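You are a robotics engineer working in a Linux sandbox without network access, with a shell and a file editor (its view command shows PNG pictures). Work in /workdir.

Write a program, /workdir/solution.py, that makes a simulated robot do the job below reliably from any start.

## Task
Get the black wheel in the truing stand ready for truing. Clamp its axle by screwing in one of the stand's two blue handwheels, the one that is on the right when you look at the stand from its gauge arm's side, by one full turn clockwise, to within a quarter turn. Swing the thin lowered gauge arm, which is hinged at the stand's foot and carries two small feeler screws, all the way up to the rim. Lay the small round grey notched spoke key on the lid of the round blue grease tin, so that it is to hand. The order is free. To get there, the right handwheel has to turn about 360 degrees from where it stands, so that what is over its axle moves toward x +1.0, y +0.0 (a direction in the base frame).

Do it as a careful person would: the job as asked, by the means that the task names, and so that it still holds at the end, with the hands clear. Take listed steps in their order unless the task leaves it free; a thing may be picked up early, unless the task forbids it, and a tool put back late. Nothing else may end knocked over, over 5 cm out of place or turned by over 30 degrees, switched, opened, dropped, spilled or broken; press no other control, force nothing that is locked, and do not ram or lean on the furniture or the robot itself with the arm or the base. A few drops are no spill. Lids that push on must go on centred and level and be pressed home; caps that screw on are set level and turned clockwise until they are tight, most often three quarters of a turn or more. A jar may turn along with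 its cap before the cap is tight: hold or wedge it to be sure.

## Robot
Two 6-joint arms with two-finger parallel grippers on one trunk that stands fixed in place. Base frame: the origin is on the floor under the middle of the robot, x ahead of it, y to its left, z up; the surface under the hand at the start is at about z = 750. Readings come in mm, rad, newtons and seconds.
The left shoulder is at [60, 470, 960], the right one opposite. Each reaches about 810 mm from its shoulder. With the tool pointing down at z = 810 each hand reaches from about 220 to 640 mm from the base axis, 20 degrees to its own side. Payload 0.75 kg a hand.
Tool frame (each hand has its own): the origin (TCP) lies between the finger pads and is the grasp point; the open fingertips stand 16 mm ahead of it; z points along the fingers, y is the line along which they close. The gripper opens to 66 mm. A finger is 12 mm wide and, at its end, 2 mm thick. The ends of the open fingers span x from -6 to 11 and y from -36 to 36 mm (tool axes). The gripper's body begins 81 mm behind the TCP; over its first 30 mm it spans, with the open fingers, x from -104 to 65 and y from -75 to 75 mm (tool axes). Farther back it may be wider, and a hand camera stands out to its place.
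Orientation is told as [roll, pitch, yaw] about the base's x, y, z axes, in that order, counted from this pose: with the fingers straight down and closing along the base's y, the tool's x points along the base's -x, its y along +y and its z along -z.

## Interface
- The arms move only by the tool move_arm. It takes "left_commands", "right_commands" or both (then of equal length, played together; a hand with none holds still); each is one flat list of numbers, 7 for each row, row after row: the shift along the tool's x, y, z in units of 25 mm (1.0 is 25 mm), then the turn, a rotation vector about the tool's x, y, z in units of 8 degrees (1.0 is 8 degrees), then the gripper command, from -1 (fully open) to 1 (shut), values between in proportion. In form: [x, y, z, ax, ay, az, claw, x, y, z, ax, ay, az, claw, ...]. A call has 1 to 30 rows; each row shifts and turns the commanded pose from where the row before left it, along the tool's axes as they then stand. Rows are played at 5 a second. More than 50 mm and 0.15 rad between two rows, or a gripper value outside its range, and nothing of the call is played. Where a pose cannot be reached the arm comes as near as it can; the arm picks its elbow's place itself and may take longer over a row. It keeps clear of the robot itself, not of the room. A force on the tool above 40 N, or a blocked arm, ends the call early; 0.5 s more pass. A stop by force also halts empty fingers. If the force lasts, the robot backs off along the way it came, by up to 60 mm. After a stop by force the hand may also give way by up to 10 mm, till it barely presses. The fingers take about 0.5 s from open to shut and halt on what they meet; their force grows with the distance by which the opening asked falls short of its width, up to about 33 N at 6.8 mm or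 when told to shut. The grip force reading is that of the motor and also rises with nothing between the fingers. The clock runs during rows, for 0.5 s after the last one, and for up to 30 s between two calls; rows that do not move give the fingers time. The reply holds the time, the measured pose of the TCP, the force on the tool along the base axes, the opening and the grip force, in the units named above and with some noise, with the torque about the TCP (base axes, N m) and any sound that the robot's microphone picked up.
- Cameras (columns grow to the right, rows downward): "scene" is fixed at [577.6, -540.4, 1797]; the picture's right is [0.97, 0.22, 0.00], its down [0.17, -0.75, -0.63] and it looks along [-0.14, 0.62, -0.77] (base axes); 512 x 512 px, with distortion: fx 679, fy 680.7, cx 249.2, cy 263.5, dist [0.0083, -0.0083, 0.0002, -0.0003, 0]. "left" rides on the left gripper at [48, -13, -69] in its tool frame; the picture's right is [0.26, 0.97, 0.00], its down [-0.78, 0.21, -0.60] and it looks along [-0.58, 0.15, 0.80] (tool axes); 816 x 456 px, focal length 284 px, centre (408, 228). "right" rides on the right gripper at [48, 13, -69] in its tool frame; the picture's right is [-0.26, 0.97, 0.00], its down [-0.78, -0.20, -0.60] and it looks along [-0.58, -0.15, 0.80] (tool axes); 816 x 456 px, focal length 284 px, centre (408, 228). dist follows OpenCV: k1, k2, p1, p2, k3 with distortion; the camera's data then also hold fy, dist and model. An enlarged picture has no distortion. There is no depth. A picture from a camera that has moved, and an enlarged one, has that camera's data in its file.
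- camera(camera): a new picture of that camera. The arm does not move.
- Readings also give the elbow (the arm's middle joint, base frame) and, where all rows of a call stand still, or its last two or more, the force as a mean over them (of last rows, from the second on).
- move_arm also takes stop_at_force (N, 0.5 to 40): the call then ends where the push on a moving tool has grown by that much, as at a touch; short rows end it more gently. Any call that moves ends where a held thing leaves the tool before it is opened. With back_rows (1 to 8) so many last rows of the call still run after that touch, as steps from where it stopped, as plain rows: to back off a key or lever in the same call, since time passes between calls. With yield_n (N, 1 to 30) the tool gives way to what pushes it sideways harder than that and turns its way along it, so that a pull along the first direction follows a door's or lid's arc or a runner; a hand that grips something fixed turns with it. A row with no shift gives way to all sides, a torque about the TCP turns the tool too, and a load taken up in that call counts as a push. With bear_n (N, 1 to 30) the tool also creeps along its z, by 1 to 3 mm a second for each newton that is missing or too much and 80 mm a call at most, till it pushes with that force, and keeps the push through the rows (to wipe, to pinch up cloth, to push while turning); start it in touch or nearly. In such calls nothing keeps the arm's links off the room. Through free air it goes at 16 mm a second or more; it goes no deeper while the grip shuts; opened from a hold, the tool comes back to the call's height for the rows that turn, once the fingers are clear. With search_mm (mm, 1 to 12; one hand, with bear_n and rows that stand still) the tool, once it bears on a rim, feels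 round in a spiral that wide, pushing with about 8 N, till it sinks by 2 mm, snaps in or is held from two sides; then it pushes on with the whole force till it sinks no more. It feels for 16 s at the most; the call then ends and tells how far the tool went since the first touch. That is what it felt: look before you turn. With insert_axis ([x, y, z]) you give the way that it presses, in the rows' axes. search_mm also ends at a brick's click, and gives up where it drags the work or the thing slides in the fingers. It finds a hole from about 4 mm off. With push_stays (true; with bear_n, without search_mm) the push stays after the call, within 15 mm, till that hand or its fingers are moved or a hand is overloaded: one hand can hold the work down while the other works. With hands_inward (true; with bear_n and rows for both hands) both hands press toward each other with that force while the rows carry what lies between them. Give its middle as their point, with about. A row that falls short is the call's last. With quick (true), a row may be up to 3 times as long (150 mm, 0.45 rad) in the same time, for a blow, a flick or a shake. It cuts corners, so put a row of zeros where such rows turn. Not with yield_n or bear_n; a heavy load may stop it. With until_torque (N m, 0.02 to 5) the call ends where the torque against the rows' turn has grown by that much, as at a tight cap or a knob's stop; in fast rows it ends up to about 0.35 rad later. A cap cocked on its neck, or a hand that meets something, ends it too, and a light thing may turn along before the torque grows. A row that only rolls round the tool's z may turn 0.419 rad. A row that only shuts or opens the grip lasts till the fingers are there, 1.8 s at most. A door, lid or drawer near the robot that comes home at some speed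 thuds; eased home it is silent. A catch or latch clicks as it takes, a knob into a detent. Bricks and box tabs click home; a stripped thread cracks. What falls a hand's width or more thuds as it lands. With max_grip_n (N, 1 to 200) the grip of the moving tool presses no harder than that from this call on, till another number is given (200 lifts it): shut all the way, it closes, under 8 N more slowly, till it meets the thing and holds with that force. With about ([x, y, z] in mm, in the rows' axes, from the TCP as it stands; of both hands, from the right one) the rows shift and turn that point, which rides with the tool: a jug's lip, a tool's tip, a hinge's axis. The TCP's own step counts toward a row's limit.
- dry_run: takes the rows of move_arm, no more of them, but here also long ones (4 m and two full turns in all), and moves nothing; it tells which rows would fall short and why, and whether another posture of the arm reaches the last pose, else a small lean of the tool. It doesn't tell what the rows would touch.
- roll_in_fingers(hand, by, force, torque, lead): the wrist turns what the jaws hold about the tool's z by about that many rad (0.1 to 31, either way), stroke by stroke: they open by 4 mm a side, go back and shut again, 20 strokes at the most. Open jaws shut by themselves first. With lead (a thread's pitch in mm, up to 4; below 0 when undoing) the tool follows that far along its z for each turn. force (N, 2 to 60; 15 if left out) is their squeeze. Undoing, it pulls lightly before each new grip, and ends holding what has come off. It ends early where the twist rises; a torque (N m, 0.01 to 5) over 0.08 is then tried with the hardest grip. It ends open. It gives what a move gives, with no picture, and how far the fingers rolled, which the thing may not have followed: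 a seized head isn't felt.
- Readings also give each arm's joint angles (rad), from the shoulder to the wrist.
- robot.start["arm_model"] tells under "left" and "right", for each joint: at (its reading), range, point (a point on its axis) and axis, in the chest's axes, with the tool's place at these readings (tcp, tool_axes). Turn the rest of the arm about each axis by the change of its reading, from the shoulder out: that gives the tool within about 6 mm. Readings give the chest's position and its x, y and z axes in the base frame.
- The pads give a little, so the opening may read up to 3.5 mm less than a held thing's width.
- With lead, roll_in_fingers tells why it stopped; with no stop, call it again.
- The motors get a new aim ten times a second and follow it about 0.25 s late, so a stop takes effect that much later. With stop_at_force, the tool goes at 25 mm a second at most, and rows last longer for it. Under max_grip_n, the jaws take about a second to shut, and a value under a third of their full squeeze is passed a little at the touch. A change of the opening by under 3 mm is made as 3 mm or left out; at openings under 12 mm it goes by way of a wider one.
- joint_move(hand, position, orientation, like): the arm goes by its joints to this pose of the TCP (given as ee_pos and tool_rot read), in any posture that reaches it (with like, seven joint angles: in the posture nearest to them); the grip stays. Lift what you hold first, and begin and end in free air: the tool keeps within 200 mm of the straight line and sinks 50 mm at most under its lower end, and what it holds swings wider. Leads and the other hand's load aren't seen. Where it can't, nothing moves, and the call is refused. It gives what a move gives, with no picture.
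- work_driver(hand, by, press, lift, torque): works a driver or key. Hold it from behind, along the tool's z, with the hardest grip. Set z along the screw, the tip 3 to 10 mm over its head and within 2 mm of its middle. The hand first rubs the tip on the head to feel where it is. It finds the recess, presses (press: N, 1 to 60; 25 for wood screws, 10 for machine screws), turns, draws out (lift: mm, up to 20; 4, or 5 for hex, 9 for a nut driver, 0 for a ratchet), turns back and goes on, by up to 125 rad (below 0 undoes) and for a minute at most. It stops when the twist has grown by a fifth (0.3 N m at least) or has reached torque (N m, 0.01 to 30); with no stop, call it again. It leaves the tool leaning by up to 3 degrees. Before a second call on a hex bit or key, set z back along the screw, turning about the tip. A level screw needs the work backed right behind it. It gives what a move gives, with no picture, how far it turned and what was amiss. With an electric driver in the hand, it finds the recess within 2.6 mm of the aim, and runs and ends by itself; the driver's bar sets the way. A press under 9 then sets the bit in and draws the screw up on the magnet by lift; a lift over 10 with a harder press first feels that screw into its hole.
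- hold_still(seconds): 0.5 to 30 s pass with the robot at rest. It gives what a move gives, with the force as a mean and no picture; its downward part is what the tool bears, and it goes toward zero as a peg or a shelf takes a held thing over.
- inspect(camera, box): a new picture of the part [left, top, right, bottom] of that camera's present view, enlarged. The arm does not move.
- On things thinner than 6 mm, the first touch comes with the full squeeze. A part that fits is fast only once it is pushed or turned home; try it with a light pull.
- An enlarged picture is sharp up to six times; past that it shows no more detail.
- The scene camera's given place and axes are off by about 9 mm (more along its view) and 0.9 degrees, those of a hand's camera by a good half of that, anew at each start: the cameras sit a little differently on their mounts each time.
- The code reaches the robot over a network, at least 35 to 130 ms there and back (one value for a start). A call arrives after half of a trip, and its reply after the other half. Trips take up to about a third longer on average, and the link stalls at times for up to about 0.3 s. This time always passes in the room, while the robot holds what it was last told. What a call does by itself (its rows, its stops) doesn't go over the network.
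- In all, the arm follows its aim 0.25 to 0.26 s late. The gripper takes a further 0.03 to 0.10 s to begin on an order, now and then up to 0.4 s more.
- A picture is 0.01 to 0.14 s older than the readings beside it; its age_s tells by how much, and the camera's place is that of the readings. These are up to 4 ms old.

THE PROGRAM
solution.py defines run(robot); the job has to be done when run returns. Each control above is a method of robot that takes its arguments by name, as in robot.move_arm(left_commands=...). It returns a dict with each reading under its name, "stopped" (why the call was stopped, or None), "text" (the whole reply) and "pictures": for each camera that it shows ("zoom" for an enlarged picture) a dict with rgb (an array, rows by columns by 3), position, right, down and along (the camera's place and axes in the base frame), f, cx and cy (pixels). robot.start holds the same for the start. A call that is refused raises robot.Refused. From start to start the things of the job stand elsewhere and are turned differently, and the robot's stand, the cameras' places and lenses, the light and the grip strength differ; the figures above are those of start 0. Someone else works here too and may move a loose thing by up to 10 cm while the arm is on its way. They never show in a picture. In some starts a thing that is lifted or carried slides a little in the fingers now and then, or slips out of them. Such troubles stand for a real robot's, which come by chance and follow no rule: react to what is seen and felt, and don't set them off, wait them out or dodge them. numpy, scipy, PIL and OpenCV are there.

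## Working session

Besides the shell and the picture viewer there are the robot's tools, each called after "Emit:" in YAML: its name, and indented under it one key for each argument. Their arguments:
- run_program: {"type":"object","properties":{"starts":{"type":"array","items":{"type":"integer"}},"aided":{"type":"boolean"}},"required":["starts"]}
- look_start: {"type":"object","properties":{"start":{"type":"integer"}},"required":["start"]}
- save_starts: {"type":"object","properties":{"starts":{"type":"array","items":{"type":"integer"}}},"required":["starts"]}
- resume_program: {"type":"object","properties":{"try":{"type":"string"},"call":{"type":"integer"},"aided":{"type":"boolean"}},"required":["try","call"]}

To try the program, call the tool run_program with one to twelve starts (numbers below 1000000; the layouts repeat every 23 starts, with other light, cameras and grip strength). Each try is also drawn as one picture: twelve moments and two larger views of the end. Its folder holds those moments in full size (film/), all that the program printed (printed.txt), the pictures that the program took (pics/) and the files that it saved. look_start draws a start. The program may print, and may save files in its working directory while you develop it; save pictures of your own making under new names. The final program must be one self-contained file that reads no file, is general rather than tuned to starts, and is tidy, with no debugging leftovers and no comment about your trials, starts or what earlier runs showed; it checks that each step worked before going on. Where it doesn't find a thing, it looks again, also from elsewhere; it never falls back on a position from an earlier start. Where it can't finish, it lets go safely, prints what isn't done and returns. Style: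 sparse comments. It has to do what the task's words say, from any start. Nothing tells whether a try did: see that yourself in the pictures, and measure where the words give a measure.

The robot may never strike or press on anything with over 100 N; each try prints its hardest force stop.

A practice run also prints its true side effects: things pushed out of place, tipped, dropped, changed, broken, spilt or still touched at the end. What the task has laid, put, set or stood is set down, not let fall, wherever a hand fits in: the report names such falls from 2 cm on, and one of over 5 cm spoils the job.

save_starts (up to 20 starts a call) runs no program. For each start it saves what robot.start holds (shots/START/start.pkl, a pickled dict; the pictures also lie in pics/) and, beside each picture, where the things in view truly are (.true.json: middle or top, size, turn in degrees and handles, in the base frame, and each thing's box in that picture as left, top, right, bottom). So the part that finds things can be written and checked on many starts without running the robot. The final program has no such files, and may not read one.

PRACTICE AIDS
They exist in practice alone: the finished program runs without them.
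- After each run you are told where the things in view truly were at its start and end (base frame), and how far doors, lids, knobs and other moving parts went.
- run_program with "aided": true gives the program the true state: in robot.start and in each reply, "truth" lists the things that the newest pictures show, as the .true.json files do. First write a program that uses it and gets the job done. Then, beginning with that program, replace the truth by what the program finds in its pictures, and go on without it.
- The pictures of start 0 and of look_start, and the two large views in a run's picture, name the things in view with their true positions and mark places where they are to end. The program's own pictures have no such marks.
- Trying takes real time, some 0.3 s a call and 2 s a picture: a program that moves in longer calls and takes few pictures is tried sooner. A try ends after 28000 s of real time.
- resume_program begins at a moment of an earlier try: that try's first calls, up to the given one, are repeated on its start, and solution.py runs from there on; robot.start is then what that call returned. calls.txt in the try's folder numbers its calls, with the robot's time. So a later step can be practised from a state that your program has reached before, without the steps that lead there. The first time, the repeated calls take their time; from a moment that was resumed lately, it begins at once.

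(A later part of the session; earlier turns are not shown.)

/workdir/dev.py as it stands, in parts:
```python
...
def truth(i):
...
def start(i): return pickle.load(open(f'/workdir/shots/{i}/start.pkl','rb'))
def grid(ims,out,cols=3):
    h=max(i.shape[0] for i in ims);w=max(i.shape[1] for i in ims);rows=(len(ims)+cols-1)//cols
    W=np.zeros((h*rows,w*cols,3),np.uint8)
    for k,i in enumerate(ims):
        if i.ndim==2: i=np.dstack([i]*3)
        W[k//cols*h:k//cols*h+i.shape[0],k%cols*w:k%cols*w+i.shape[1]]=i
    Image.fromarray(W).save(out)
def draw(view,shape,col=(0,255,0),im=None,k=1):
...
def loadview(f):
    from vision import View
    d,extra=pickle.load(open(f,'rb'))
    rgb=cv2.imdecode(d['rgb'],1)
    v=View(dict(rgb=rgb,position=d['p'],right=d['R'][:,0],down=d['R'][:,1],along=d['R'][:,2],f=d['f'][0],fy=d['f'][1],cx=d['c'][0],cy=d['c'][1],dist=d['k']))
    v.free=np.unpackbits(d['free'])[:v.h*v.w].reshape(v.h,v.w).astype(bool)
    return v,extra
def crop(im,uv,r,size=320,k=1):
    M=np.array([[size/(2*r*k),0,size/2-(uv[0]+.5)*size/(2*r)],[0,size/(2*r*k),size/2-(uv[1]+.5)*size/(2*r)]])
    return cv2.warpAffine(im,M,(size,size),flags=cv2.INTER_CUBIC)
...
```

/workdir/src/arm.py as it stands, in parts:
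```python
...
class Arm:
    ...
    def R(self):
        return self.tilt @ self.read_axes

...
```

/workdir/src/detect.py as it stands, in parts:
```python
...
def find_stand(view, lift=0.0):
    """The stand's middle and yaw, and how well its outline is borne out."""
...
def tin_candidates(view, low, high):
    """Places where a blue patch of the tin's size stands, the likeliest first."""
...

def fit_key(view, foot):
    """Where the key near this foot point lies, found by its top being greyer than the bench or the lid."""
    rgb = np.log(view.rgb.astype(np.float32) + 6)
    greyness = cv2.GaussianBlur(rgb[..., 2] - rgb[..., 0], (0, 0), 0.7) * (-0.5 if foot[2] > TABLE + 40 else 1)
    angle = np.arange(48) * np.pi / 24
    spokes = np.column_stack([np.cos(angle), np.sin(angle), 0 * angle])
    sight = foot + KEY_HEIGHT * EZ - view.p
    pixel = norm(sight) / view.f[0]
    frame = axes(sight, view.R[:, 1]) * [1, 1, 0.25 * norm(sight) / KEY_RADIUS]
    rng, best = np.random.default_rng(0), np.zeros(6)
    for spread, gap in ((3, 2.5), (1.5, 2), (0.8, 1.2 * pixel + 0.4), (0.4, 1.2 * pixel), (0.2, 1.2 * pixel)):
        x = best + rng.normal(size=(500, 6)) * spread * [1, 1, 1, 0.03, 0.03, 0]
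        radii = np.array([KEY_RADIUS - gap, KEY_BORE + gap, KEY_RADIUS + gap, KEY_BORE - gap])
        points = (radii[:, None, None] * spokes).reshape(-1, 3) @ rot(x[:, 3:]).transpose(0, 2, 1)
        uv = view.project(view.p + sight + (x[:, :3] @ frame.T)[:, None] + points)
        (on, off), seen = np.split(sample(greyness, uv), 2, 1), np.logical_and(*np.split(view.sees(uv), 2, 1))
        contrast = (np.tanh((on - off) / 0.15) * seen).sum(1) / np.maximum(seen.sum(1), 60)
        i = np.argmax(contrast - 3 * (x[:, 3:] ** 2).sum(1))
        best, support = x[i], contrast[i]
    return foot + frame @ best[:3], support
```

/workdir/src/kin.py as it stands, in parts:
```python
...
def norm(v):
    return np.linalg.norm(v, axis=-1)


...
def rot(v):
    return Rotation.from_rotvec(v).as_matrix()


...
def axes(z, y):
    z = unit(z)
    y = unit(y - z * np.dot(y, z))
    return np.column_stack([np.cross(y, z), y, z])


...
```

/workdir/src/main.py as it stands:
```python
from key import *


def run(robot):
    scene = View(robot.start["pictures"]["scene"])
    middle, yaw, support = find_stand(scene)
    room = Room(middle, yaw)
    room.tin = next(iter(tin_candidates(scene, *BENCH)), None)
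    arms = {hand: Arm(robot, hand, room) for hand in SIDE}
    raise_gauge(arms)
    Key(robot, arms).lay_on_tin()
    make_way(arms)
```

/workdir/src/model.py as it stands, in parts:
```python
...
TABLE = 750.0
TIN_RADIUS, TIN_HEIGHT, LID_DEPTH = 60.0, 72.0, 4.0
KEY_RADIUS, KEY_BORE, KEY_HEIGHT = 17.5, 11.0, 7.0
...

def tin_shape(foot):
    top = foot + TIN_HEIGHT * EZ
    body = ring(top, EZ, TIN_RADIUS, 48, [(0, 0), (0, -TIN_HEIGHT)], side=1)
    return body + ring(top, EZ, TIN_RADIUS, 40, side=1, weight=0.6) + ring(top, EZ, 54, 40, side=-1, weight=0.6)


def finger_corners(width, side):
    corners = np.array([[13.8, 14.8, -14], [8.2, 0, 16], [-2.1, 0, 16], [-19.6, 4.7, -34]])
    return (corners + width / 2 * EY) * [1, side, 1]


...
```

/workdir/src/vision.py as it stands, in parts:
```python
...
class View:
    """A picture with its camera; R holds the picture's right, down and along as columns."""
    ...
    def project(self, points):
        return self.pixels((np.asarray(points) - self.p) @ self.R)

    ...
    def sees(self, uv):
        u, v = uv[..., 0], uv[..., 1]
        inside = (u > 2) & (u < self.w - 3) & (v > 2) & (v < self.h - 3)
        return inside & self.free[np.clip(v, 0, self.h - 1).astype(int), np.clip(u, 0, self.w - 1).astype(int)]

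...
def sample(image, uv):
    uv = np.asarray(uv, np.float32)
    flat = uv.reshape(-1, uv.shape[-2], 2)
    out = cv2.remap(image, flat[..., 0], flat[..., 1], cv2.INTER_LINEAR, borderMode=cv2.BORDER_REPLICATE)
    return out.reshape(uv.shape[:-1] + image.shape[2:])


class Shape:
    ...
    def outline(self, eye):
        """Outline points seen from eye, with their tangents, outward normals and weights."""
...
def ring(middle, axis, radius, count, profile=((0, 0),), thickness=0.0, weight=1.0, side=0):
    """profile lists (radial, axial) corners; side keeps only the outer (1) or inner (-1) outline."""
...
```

View /workdir/o.png

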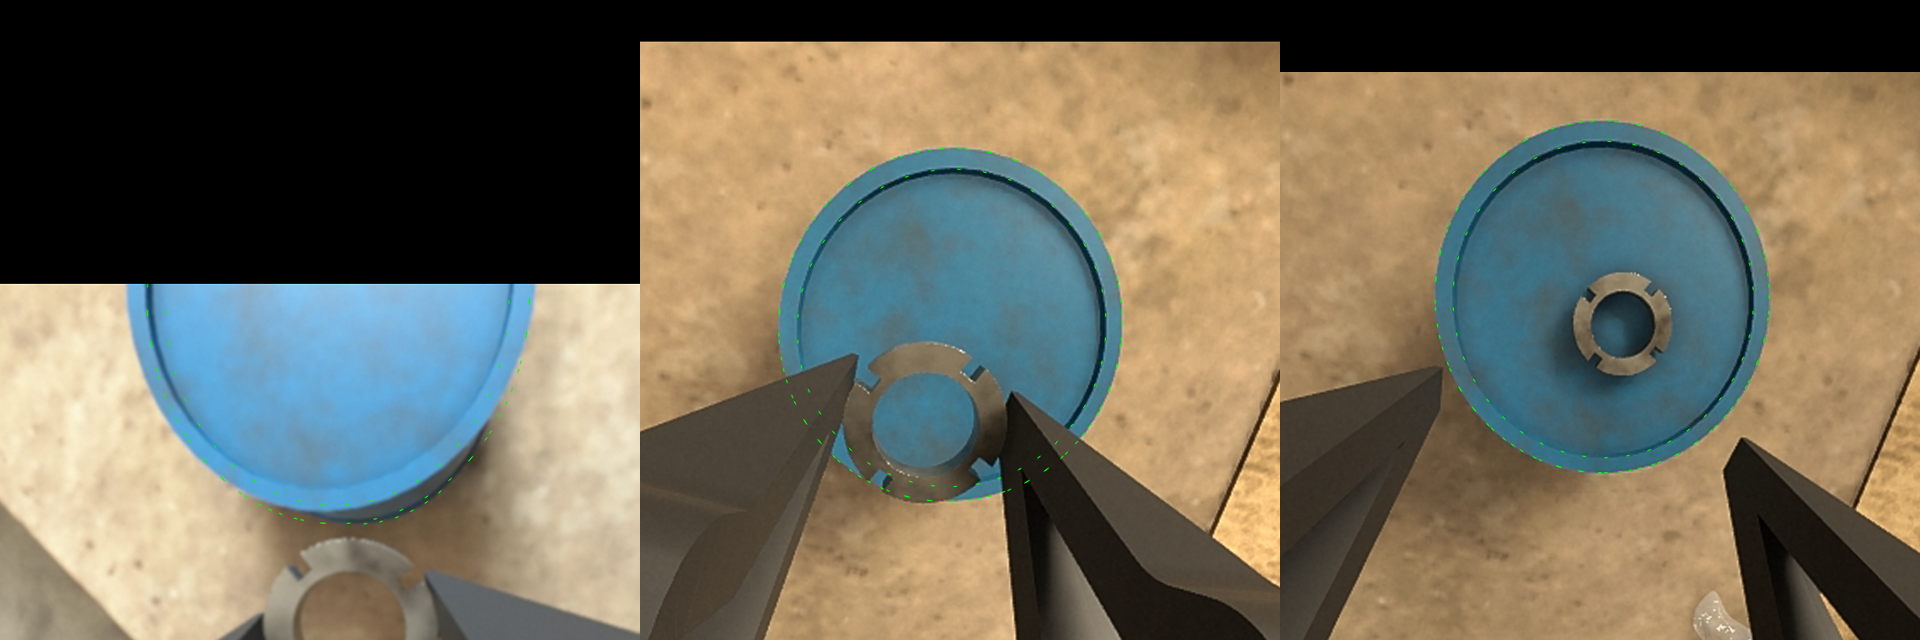

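```bash
cd /workdir && cp -r src src_bak1 && cat t12.py && python3 - <<'EOF'
import re
s=open('src/detect.py').read()
i=s.index('def fit_key')
s=s[:i]+'''def fit_colour(view, shape, radius, sign, spread):
    """Shifts a round shape till its inside is bluer (sign -1: less blue) than its outside. Gives shift and contrast."""
    rgb = np.log(view.rgb.astype(np.float32) + 6)
    tone = sign * cv2.GaussianBlur(rgb[..., 2] - rgb[..., 0], (0, 0), 0.7)
    middle = shape.centre.mean(0)
    sight = middle - view.p
    pixel = norm(sight) / view.f[0]
    frame = axes(sight, view.R[:, 1]) * [1, 1, 0.25 * norm(sight) / radius]
    rng, best, support = np.random.default_rng(0), np.zeros(6), 0.0
    for spread in np.geomspace(spread, 0.2, 7):
        points, _, normal, _ = shape.outline(view.p - frame @ best[:3])
        gap = max(0.8 * spread, 1.2 * pixel)
        x = best + rng.normal(size=(500, 6)) * spread * [1, 1, 1, 0.5 / radius, 0.5 / radius, 0]
        pairs = (np.vstack([points - gap * normal, points + gap * normal]) - middle) @ rot(x[:, 3:]).transpose(0, 2, 1)
        uv = view.project(middle + (x[:, :3] @ frame.T)[:, None] + pairs)
        (inside, outside), seen = np.split(sample(tone, uv), 2, 1), np.logical_and(*np.split(view.sees(uv), 2, 1))
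        contrast = (np.tanh((inside - outside) / 0.15) * seen).sum(1) / np.maximum(seen.sum(1), 0.6 * len(points))
        i = np.argmax(contrast - 3 * (x[:, 3:] ** 2).sum(1))
        best, support = x[i], contrast[i]
    return frame @ best[:3], support


def fit_key(view, foot):
    shift, support = fit_colour(view, key_shape(foot), KEY_RADIUS, -0.5 if foot[2] > TABLE + 40 else 1, 3)
    return foot + shift, support


def fit_tin(view, foot):
    shift, support = fit_colour(view, tin_shape(foot), TIN_RADIUS, 0.6, 12)
    return foot + shift, support
'''
open('src/detect.py','w').write(s)
s=open('src/model.py').read()
i=s.index('def tin_shape'); j=s.index('def finger_corners')
s=s[:i]+'''def tin_shape(foot):
    return ring(foot + TIN_HEIGHT * EZ, EZ, TIN_RADIUS, 72, [(0, 0), (0, -TIN_HEIGHT)], side=1)


def key_shape(foot):
    top = foot + KEY_HEIGHT * EZ
    return ring(top, EZ, KEY_RADIUS, 48, side=1) + ring(top, EZ, KEY_BORE, 48, side=-1)


'''+s[j:]
s=s.replace("TIN_RADIUS, TIN_HEIGHT, LID_DEPTH = 60.0, 72.0, 4.0","TIN_RADIUS, TIN_HEIGHT = 60.0, 72.0")
open('src/model.py','w').write(s)
EOF
cat > t17.py <<'EOF'
from dev import *
from detect import *
ims=[]
EZ=np.array([0,0,1.])
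for f in sorted(glob.glob('runs/019*/v*_key.pkl')):
    v,e=loadview(f)
    print(f,e['foot'],round(e['support'],2),'->',*fit_key(v,e['near']),'|',*fit_key(v,e['foot']+[2,-2,1]))
for f in ['runs/019_start5/v09_fit.pkl','runs/019_start0/v08_fit.pkl','runs/019_start0/v09_fit.pkl']:
    v,e=loadview(f); foot,s=fit_tin(v,e['foot']); print(e['foot']+e['x'][:3],foot,s, *fit_tin(v,e['foot']+[15,-15,0]))
    ims.append(crop(draw(v,tin_shape(foot),k=2),v.project(foot+60*EZ),190,240,2))
for i in range(40):
    s=start(i);T=truth(i)
    for h in ('left','right'):
        v=View(s['pictures'][h]); t=T['tin']
        if not v.sees(v.project(t)): continue
        c=tin_candidates(v,t[:2]-150,t[:2]+150)
        fits=[fit_tin(v,f) for f in c]
        fake=[round(float(fit_tin(v,t*[1,1,0]+[dx,dy,750])[1]),2) for dx,dy in ((150,0),(0,160),(-130,0),(0,-150))]
        print(i,h,[((f-t+36*EZ).round(),round(float(s),2)) for f,s in fits],fake)
        if fits and len(ims)<32:
            foot=max(fits,key=lambda f:f[1])[0]
            ims.append(crop(draw(v,tin_shape(foot),k=2),v.project(foot+60*EZ),80,240,2))
grid(ims,'o.png',8)
EOF
python3 t17.py
```

```text
from dev import *
from detect import *
import time
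def dk(v,foot,size=300):
    uv=v.project(foot+4*EZ); r=v.f[0]*28/np.linalg.norm(foot-v.p)
    a=np.arange(60)*np.pi/30; sp=np.column_stack([np.cos(a),np.sin(a),0*a])
    im=crop(v.rgb,uv,r,size)
    for R in (KEY_RADIUS,KEY_BORE):
        for p in (v.project(foot+KEY_HEIGHT*EZ+R*sp)-uv)*size/(2*r)+size/2-.5: cv2.circle(im,tuple((p*16).astype(int)),16,(0,255,0),-1,cv2.LINE_AA,4)
    return im
if __name__=='__main__':
  ims=[]
  for f in sorted(glob.glob('runs/017*/v*_fit.pkl')):
    v,e=loadview(f)
    if e['n']!=84: continue
    t=time.time(); foot,s=fit_key(v,e['foot']); print(f,e['foot'],foot,round(s,2),round(time.time()-t,2))
    if s>.3: ims.append(dk(v,foot))
  for i in range(40):
    s=start(i);T=truth(i)
    for c in ('left','right'):
        v=View(s['pictures'][c]); k=T['key']*[1,1,0]+750*EZ
        if not v.sees(v.project(k)): continue
        cs=key_candidates(v,750,k[:2]-40,k[:2]+40,1)
        if not cs or cs[0][1]<.15: continue
        foot,sc=fit_key(v,cs[0][0]); print(i,c,(foot-k).round(),round(sc,2)); ims.append(dk(v,foot))
  grid(ims[:24],'o.png',6)
runs/019_start0/v05_key.pkl [406.67  30.4  753.96] 0.67 -> [397.14  34.2  751.11] 0.0338347852230072 | [406.49  30.69 755.08] 0.6821738084157308
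runs/019_start0/v06_key.pkl [397.64  22.04 755.51] 0.63 -> [397.82  22.01 755.9 ] 0.6310156583786011 | [397.82  21.97 755.91] 0.6286478042602539
runs/019_start0/v07_key.pkl [397.25  23.13 754.4 ] 0.58 -> [397.33  23.2  754.64] 0.5856528282165527 | [397.3   23.18 754.78] 0.5852976640065511
runs/019_start0/v10_key.pkl [398.7  295.77 820.55] 0.91 -> [383.64 296.48 796.46] 0.09190694491068523 | [398.32 295.63 822.45] 0.9136072794596354
runs/019_start5/v06_key.pkl [ 369.89 -251.59  753.75] 0.59 -> [ 369.99 -251.71  753.26] 0.5934257109959921 | [ 369.94 -251.6   753.66] 0.5894887844721476
runs/019_start5/v07_key.pkl [ 373.54 -251.14  751.33] 0.58 -> [ 373.53 -251.11  751.17] 0.5856904983520508 | [ 373.48 -251.11  751.54] 0.5897774696350098
runs/019_start5/v08_key.pkl [ 376.97 -248.15  753.09] 0.57 -> [ 377.02 -248.1   752.76] 0.5697383880615234 | [ 377.01 -248.1   752.94] 0.5659721295038859
[512.32 -22.94 736.48] [511.98 -22.08 744.78] 0.7932658548708316 [511.91 -22.6  745.95] 0.8032862345377605
[383.82 301.14 751.69] [384.01 300.84 751.71] 0.9431296381457098 [383.94 300.43 751.42] 0.9434981510556978
[394.05 299.41 751.19] [392.84 299.63 750.98] 0.9930938084920248 [393.05 299.58 751.41] 0.993572023179796
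0 left [(array([22.,  3.,  0.]), 0.98)] [0.11, 0.03, 0.04, 0.05]
2 left [(array([21.,  1.,  3.]), 0.97)] [0.08, 0.02, 0.03, 0.13]
3 left [(array([ 0., -2., -9.]), 1.0)] [0.13, 0.03, 0.0, 0.08]
4 left [(array([-15.,   3.,  -5.]), 0.73)] [0.14, 0.09, 0.03, 0.24]
5 left [(array([ -5., -12.,  -1.]), 0.99)] [0.06, 0.11, 0.18, 0.25]
5 right [] [0.08, 0.0, 0.1, 0.13]
6 left [(array([-12.,  38., -11.]), 0.99)] [0.16, 0.06, 0.0, 0.08]
7 left [(array([-10., -12.,   6.]), 0.98)] [0.17, 0.03, 0.09, 0.11]
8 left [(array([  1., -24., -15.]), 0.94), (array([  1., -25., -16.]), 0.94), (array([  1., -23., -15.]), 0.95)] [0.15, 0.04, 0.0, 0.16]
9 left [(array([ 11.,  -6., -79.]), 0.87)] [0.12, 0.06, 0.0, 0.02]
10 left [(array([ -5., -20.,  10.]), 1.0)] [0.14, 0.04, 0.04, 0.25]
11 left [(array([ 12., -12.,   3.]), 0.97)] [0.16, 0.03, 0.04, 0.04]
12 left [(array([-2., 15., -1.]), 0.96)] [0.1, 0.04, 0.03, 0.08]
13 left [(array([18.,  2., -8.]), 0.99)] [0.13, 0.03, 0.04, 0.05]
14 left [(array([ -4., -41.,  14.]), 0.96)] [0.1, 0.03, 0.02, 0.14]
15 left [(array([-24., -11., -20.]), 0.9)] [0.16, 0.04, 0.14, 0.0]
15 right [(array([ 28., -26., -22.]), 0.56)] [0.14, 0.08, 0.02, 0.12]
16 left [(array([10.,  7., -6.]), 0.99)] [0.1, 0.08, 0.04, 0.18]
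17 left [(array([-12., -13., -10.]), 0.72)] [0.12, 0.08, 0.06, 0.08]
19 left [(array([ 15.,   2., -14.]), 0.85)] [0.06, 0.03, 0.04, 0.12]
20 left [(array([29., -6., 11.]), 0.99)] [0.08, 0.05, 0.04, 0.15]
21 left [(array([-13., -11., -11.]), 0.96)] [0.13, 0.08, 0.07, 0.11]
22 left [(array([  3.,   0., -13.]), 0.62)] [0.09, 0.04, 0.03, 0.08]
23 left [(array([ 9., -8.,  2.]), 0.79)] [0.08, 0.04, 0.04, 0.08]
25 left [(array([21., 13.,  9.]), 0.98)] [0.14, 0.04, 0.02, 0.09]
26 left [(array([-1.,  5., -3.]), 1.0)] [0.14, 0.03, 0.0, 0.1]
27 left [(array([  0.,  10., -18.]), 0.99)] [0.22, 0.07, 0.03, 0.21]
28 left [(array([  3., -14.,   8.]), 1.0)] [0.06, 0.05, 0.08, 0.24]
28 right [] [0.12, 0.0, 0.19, 0.08]
29 left [(array([ -6.,  47., -11.]), 0.98)] [0.15, 0.11, 0.11, 0.07]
30 left [(array([-16., -12.,   8.]), 0.99)] [0.19, 0.04, 0.12, 0.1]
31 left [(array([ -4., -24.,  -4.]), 0.92), (array([ -3., -25.,  -7.]), 0.92)] [0.15, 0.04, 0.0, 0.14]
32 left [(array([ -7.,  23., -19.]), 0.87)] [0.14, 0.07, 0.0, 0.02]
33 left [(array([ -2., -23.,  12.]), 0.99)] [0.12, 0.04, 0.04, 0.25]
34 left [(array([ 11., -12.,  -2.]), 0.99)] [0.19, 0.04, 0.04, 0.07]
35 left [(array([-13.,  14.,  -2.]), 0.96)] [0.1, 0.03, 0.12, 0.05]
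36 left [(array([-1., -8.,  3.]), 0.69)] [0.09, 0.05, 0.11, 0.08]
37 left [(array([ -7., -44.,   6.]), 0.96)] [0.04, 0.03, 0.02, 0.14]
38 left [(array([ -8., -24., -30.]), 0.93)] [0.08, 0.07, 0.13, 0.0]
38 right [(array([ 25., -25.,  -9.]), 0.77)] [0.15, 0.05, 0.05, 0.11]
39 left [(array([13.,  7.,  2.]), 0.99)] [0.21, 0.05, 0.04, 0.2]
```

View /workdir/o.png

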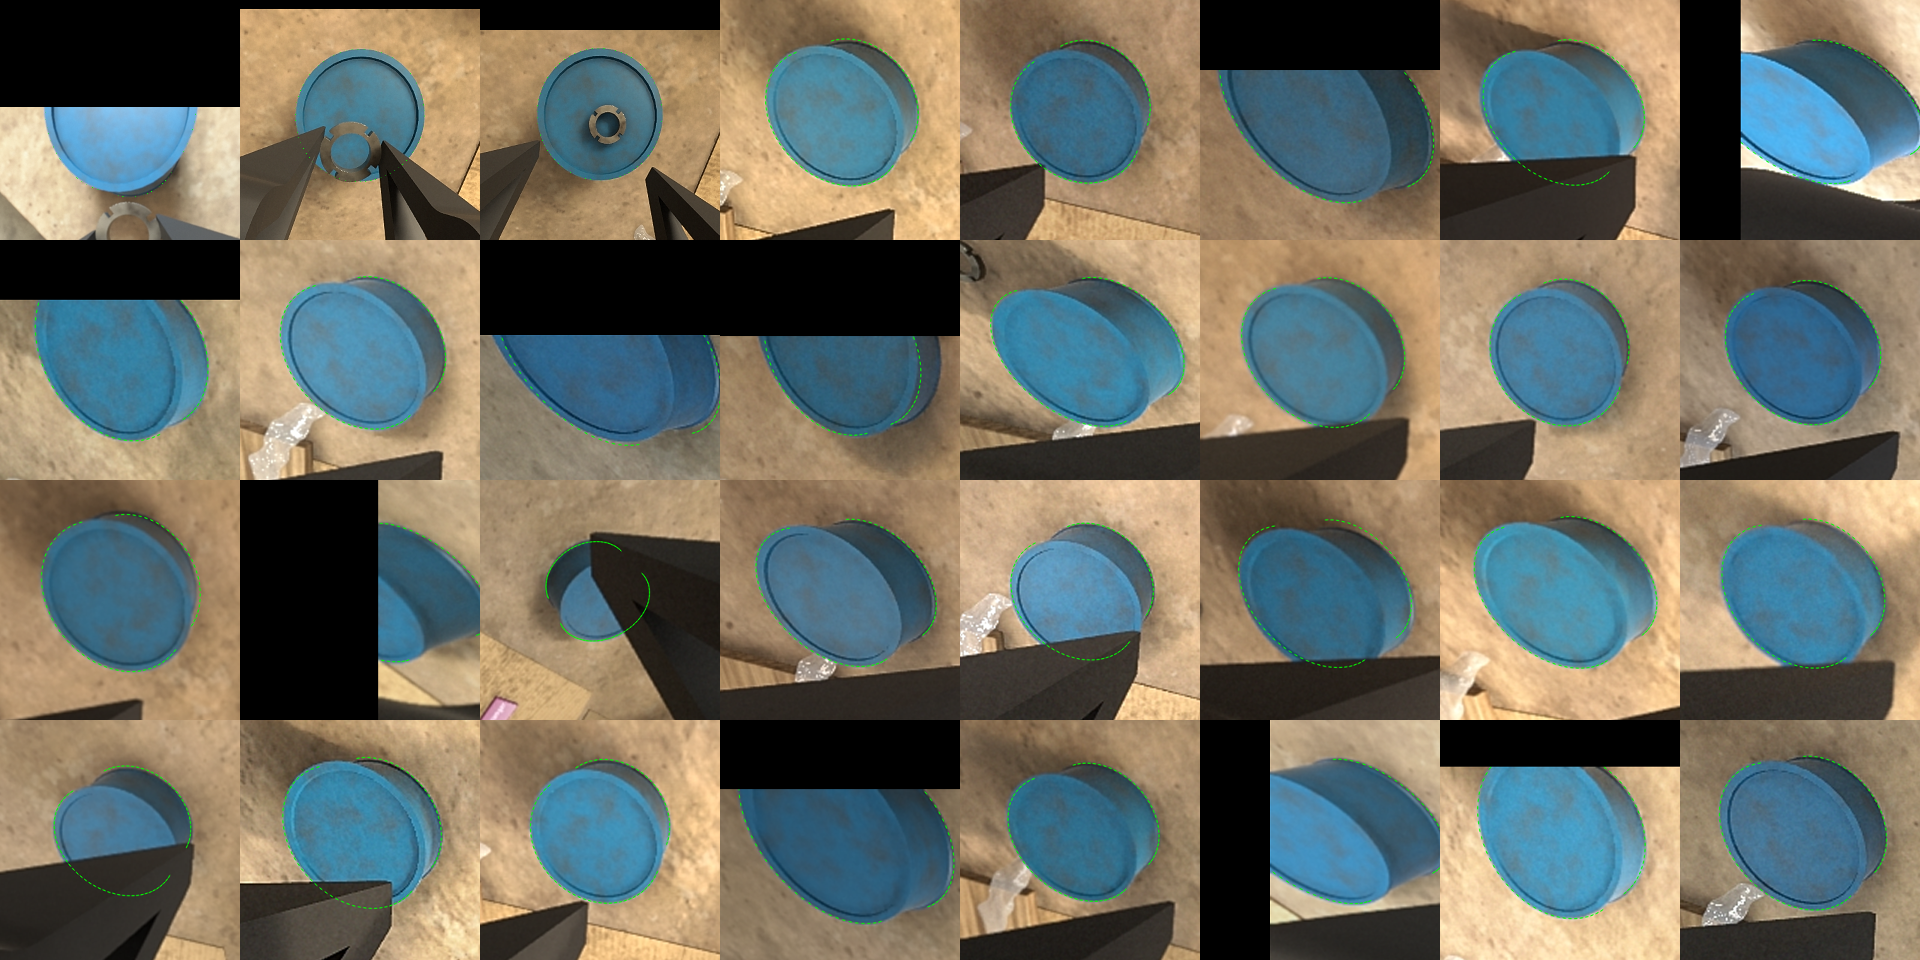

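```bash
cd /workdir
cat > t18.py <<'EOF'
from dev import *
from detect import *
import time
for i in list(range(0,40,2))+[5,15]:
    s=start(i);T=truth(i); out=[]
    for h in ('scene','left','right'):
        t=time.time(); v=View(s['pictures'][h]); m,y,sup=find_stand(v)
        out.append((h,None if m is None else (m-T['c'])[:2].round().tolist(),round(float(np.degrees(y-T['yaw'])),1),round(float(sup),2)))
    print(i,*out,round(time.time()-t,1))
EOF
python3 t18.py
```

```text
0 ('scene', [-7.0, 10.0], 0.1, 0.69) ('left', [-199.0, 587.0], -77.8, 0.26) ('right', [271.0, -541.0], -54.9, 0.31) 1.9
2 ('scene', [-15.0, -4.0], -0.2, 0.75) ('left', [20.0, -0.0], 0.3, 0.33) ('right', [148.0, -436.0], 47.7, 0.25) 1.9
4 ('scene', [2.0, 11.0], -0.7, 0.77) ('left', [-331.0, 672.0], -84.5, 0.24) ('right', [90.0, -391.0], 54.3, 0.32) 1.8
6 ('scene', [8.0, 8.0], -0.8, 0.66) ('left', [-236.0, 720.0], -90.2, 0.24) ('right', [94.0, -347.0], 53.8, 0.39) 1.9
8 ('scene', [-4.0, -10.0], -1.1, 0.77) ('left', [-123.0, 545.0], -53.9, 0.24) ('right', [61.0, -331.0], 54.4, 0.33) 1.9
10 ('scene', [14.0, -2.0], -0.2, 0.77) ('left', [-175.0, 590.0], -60.2, 0.24) ('right', [85.0, -418.0], 48.6, 0.32) 1.9
12 ('scene', [0.0, -6.0], -0.5, 0.72) ('left', [-236.0, 638.0], -60.7, 0.26) ('right', [97.0, -373.0], 65.0, 0.32) 1.8
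14 ('scene', [5.0, -8.0], -0.2, 0.73) ('left', [121.0, 185.0], -24.6, 0.23) ('right', [126.0, -385.0], 53.8, 0.33) 1.8
16 ('scene', [1.0, -19.0], -0.5, 0.66) ('left', [-259.0, 735.0], -90.2, 0.22) ('right', [107.0, -384.0], 47.6, 0.34) 1.8
18 ('scene', [4.0, 11.0], -0.7, 0.74) ('left', [476.0, 638.0], -23.6, 0.23) ('right', [457.0, 11.0], 45.5, 0.29) 1.5
20 ('scene', [-3.0, 0.0], -0.4, 0.68) ('left', [-103.0, 554.0], -47.6, 0.24) ('right', [118.0, -295.0], 55.3, 0.32) 1.8
22 ('scene', [9.0, -8.0], -0.5, 0.7) ('left', [-188.0, 617.0], -65.9, 0.22) ('right', [62.0, -357.0], 64.5, 0.32) 1.8
24 ('scene', [19.0, 0.0], -0.9, 0.73) ('left', [16.0, 17.0], -0.0, 0.37) ('right', [131.0, -421.0], 42.3, 0.29) 1.9
26 ('scene', [15.0, 23.0], -0.4, 0.78) ('left', [-343.0, 594.0], -90.3, 0.23) ('right', [135.0, -349.0], 49.1, 0.31) 1.8
28 ('scene', [-17.0, -24.0], 0.9, 0.67) ('left', [410.0, 843.0], 55.9, 0.2) ('right', [-5.0, 15.0], -2.3, 0.34) 1.8
30 ('scene', [-17.0, -13.0], -0.8, 0.77) ('left', [-221.0, 598.0], -60.5, 0.25) ('right', [252.0, -609.0], -53.9, 0.26) 1.8
32 ('scene', [-8.0, -6.0], -0.7, 0.71) ('left', [-352.0, 651.0], -90.0, 0.22) ('right', [92.0, -396.0], 49.0, 0.28) 1.8
34 ('scene', [-1.0, -7.0], 0.3, 0.6) ('left', [-223.0, 577.0], -72.1, 0.27) ('right', [126.0, -387.0], 54.8, 0.32) 1.9
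36 ('scene', [-9.0, -16.0], 0.1, 0.67) ('left', [-330.0, 587.0], -83.8, 0.23) ('right', [102.0, -373.0], 58.3, 0.37) 2.1
38 ('scene', [10.0, 8.0], -0.4, 0.74) ('left', [144.0, 292.0], -21.0, 0.18) ('right', [-1.0, -20.0], -2.2, 0.43) 2.3
5 ('scene', [-7.0, -9.0], -0.1, 0.75) ('left', [372.0, 851.0], 62.3, 0.23) ('right', [-4.0, 19.0], -3.1, 0.31) 1.7
15 ('scene', [-6.0, 0.0], -0.8, 0.82) ('left', [150.0, 1264.0], 73.1, 0.18) ('right', [-2.0, -26.0], -2.7, 0.39) 2.2
```

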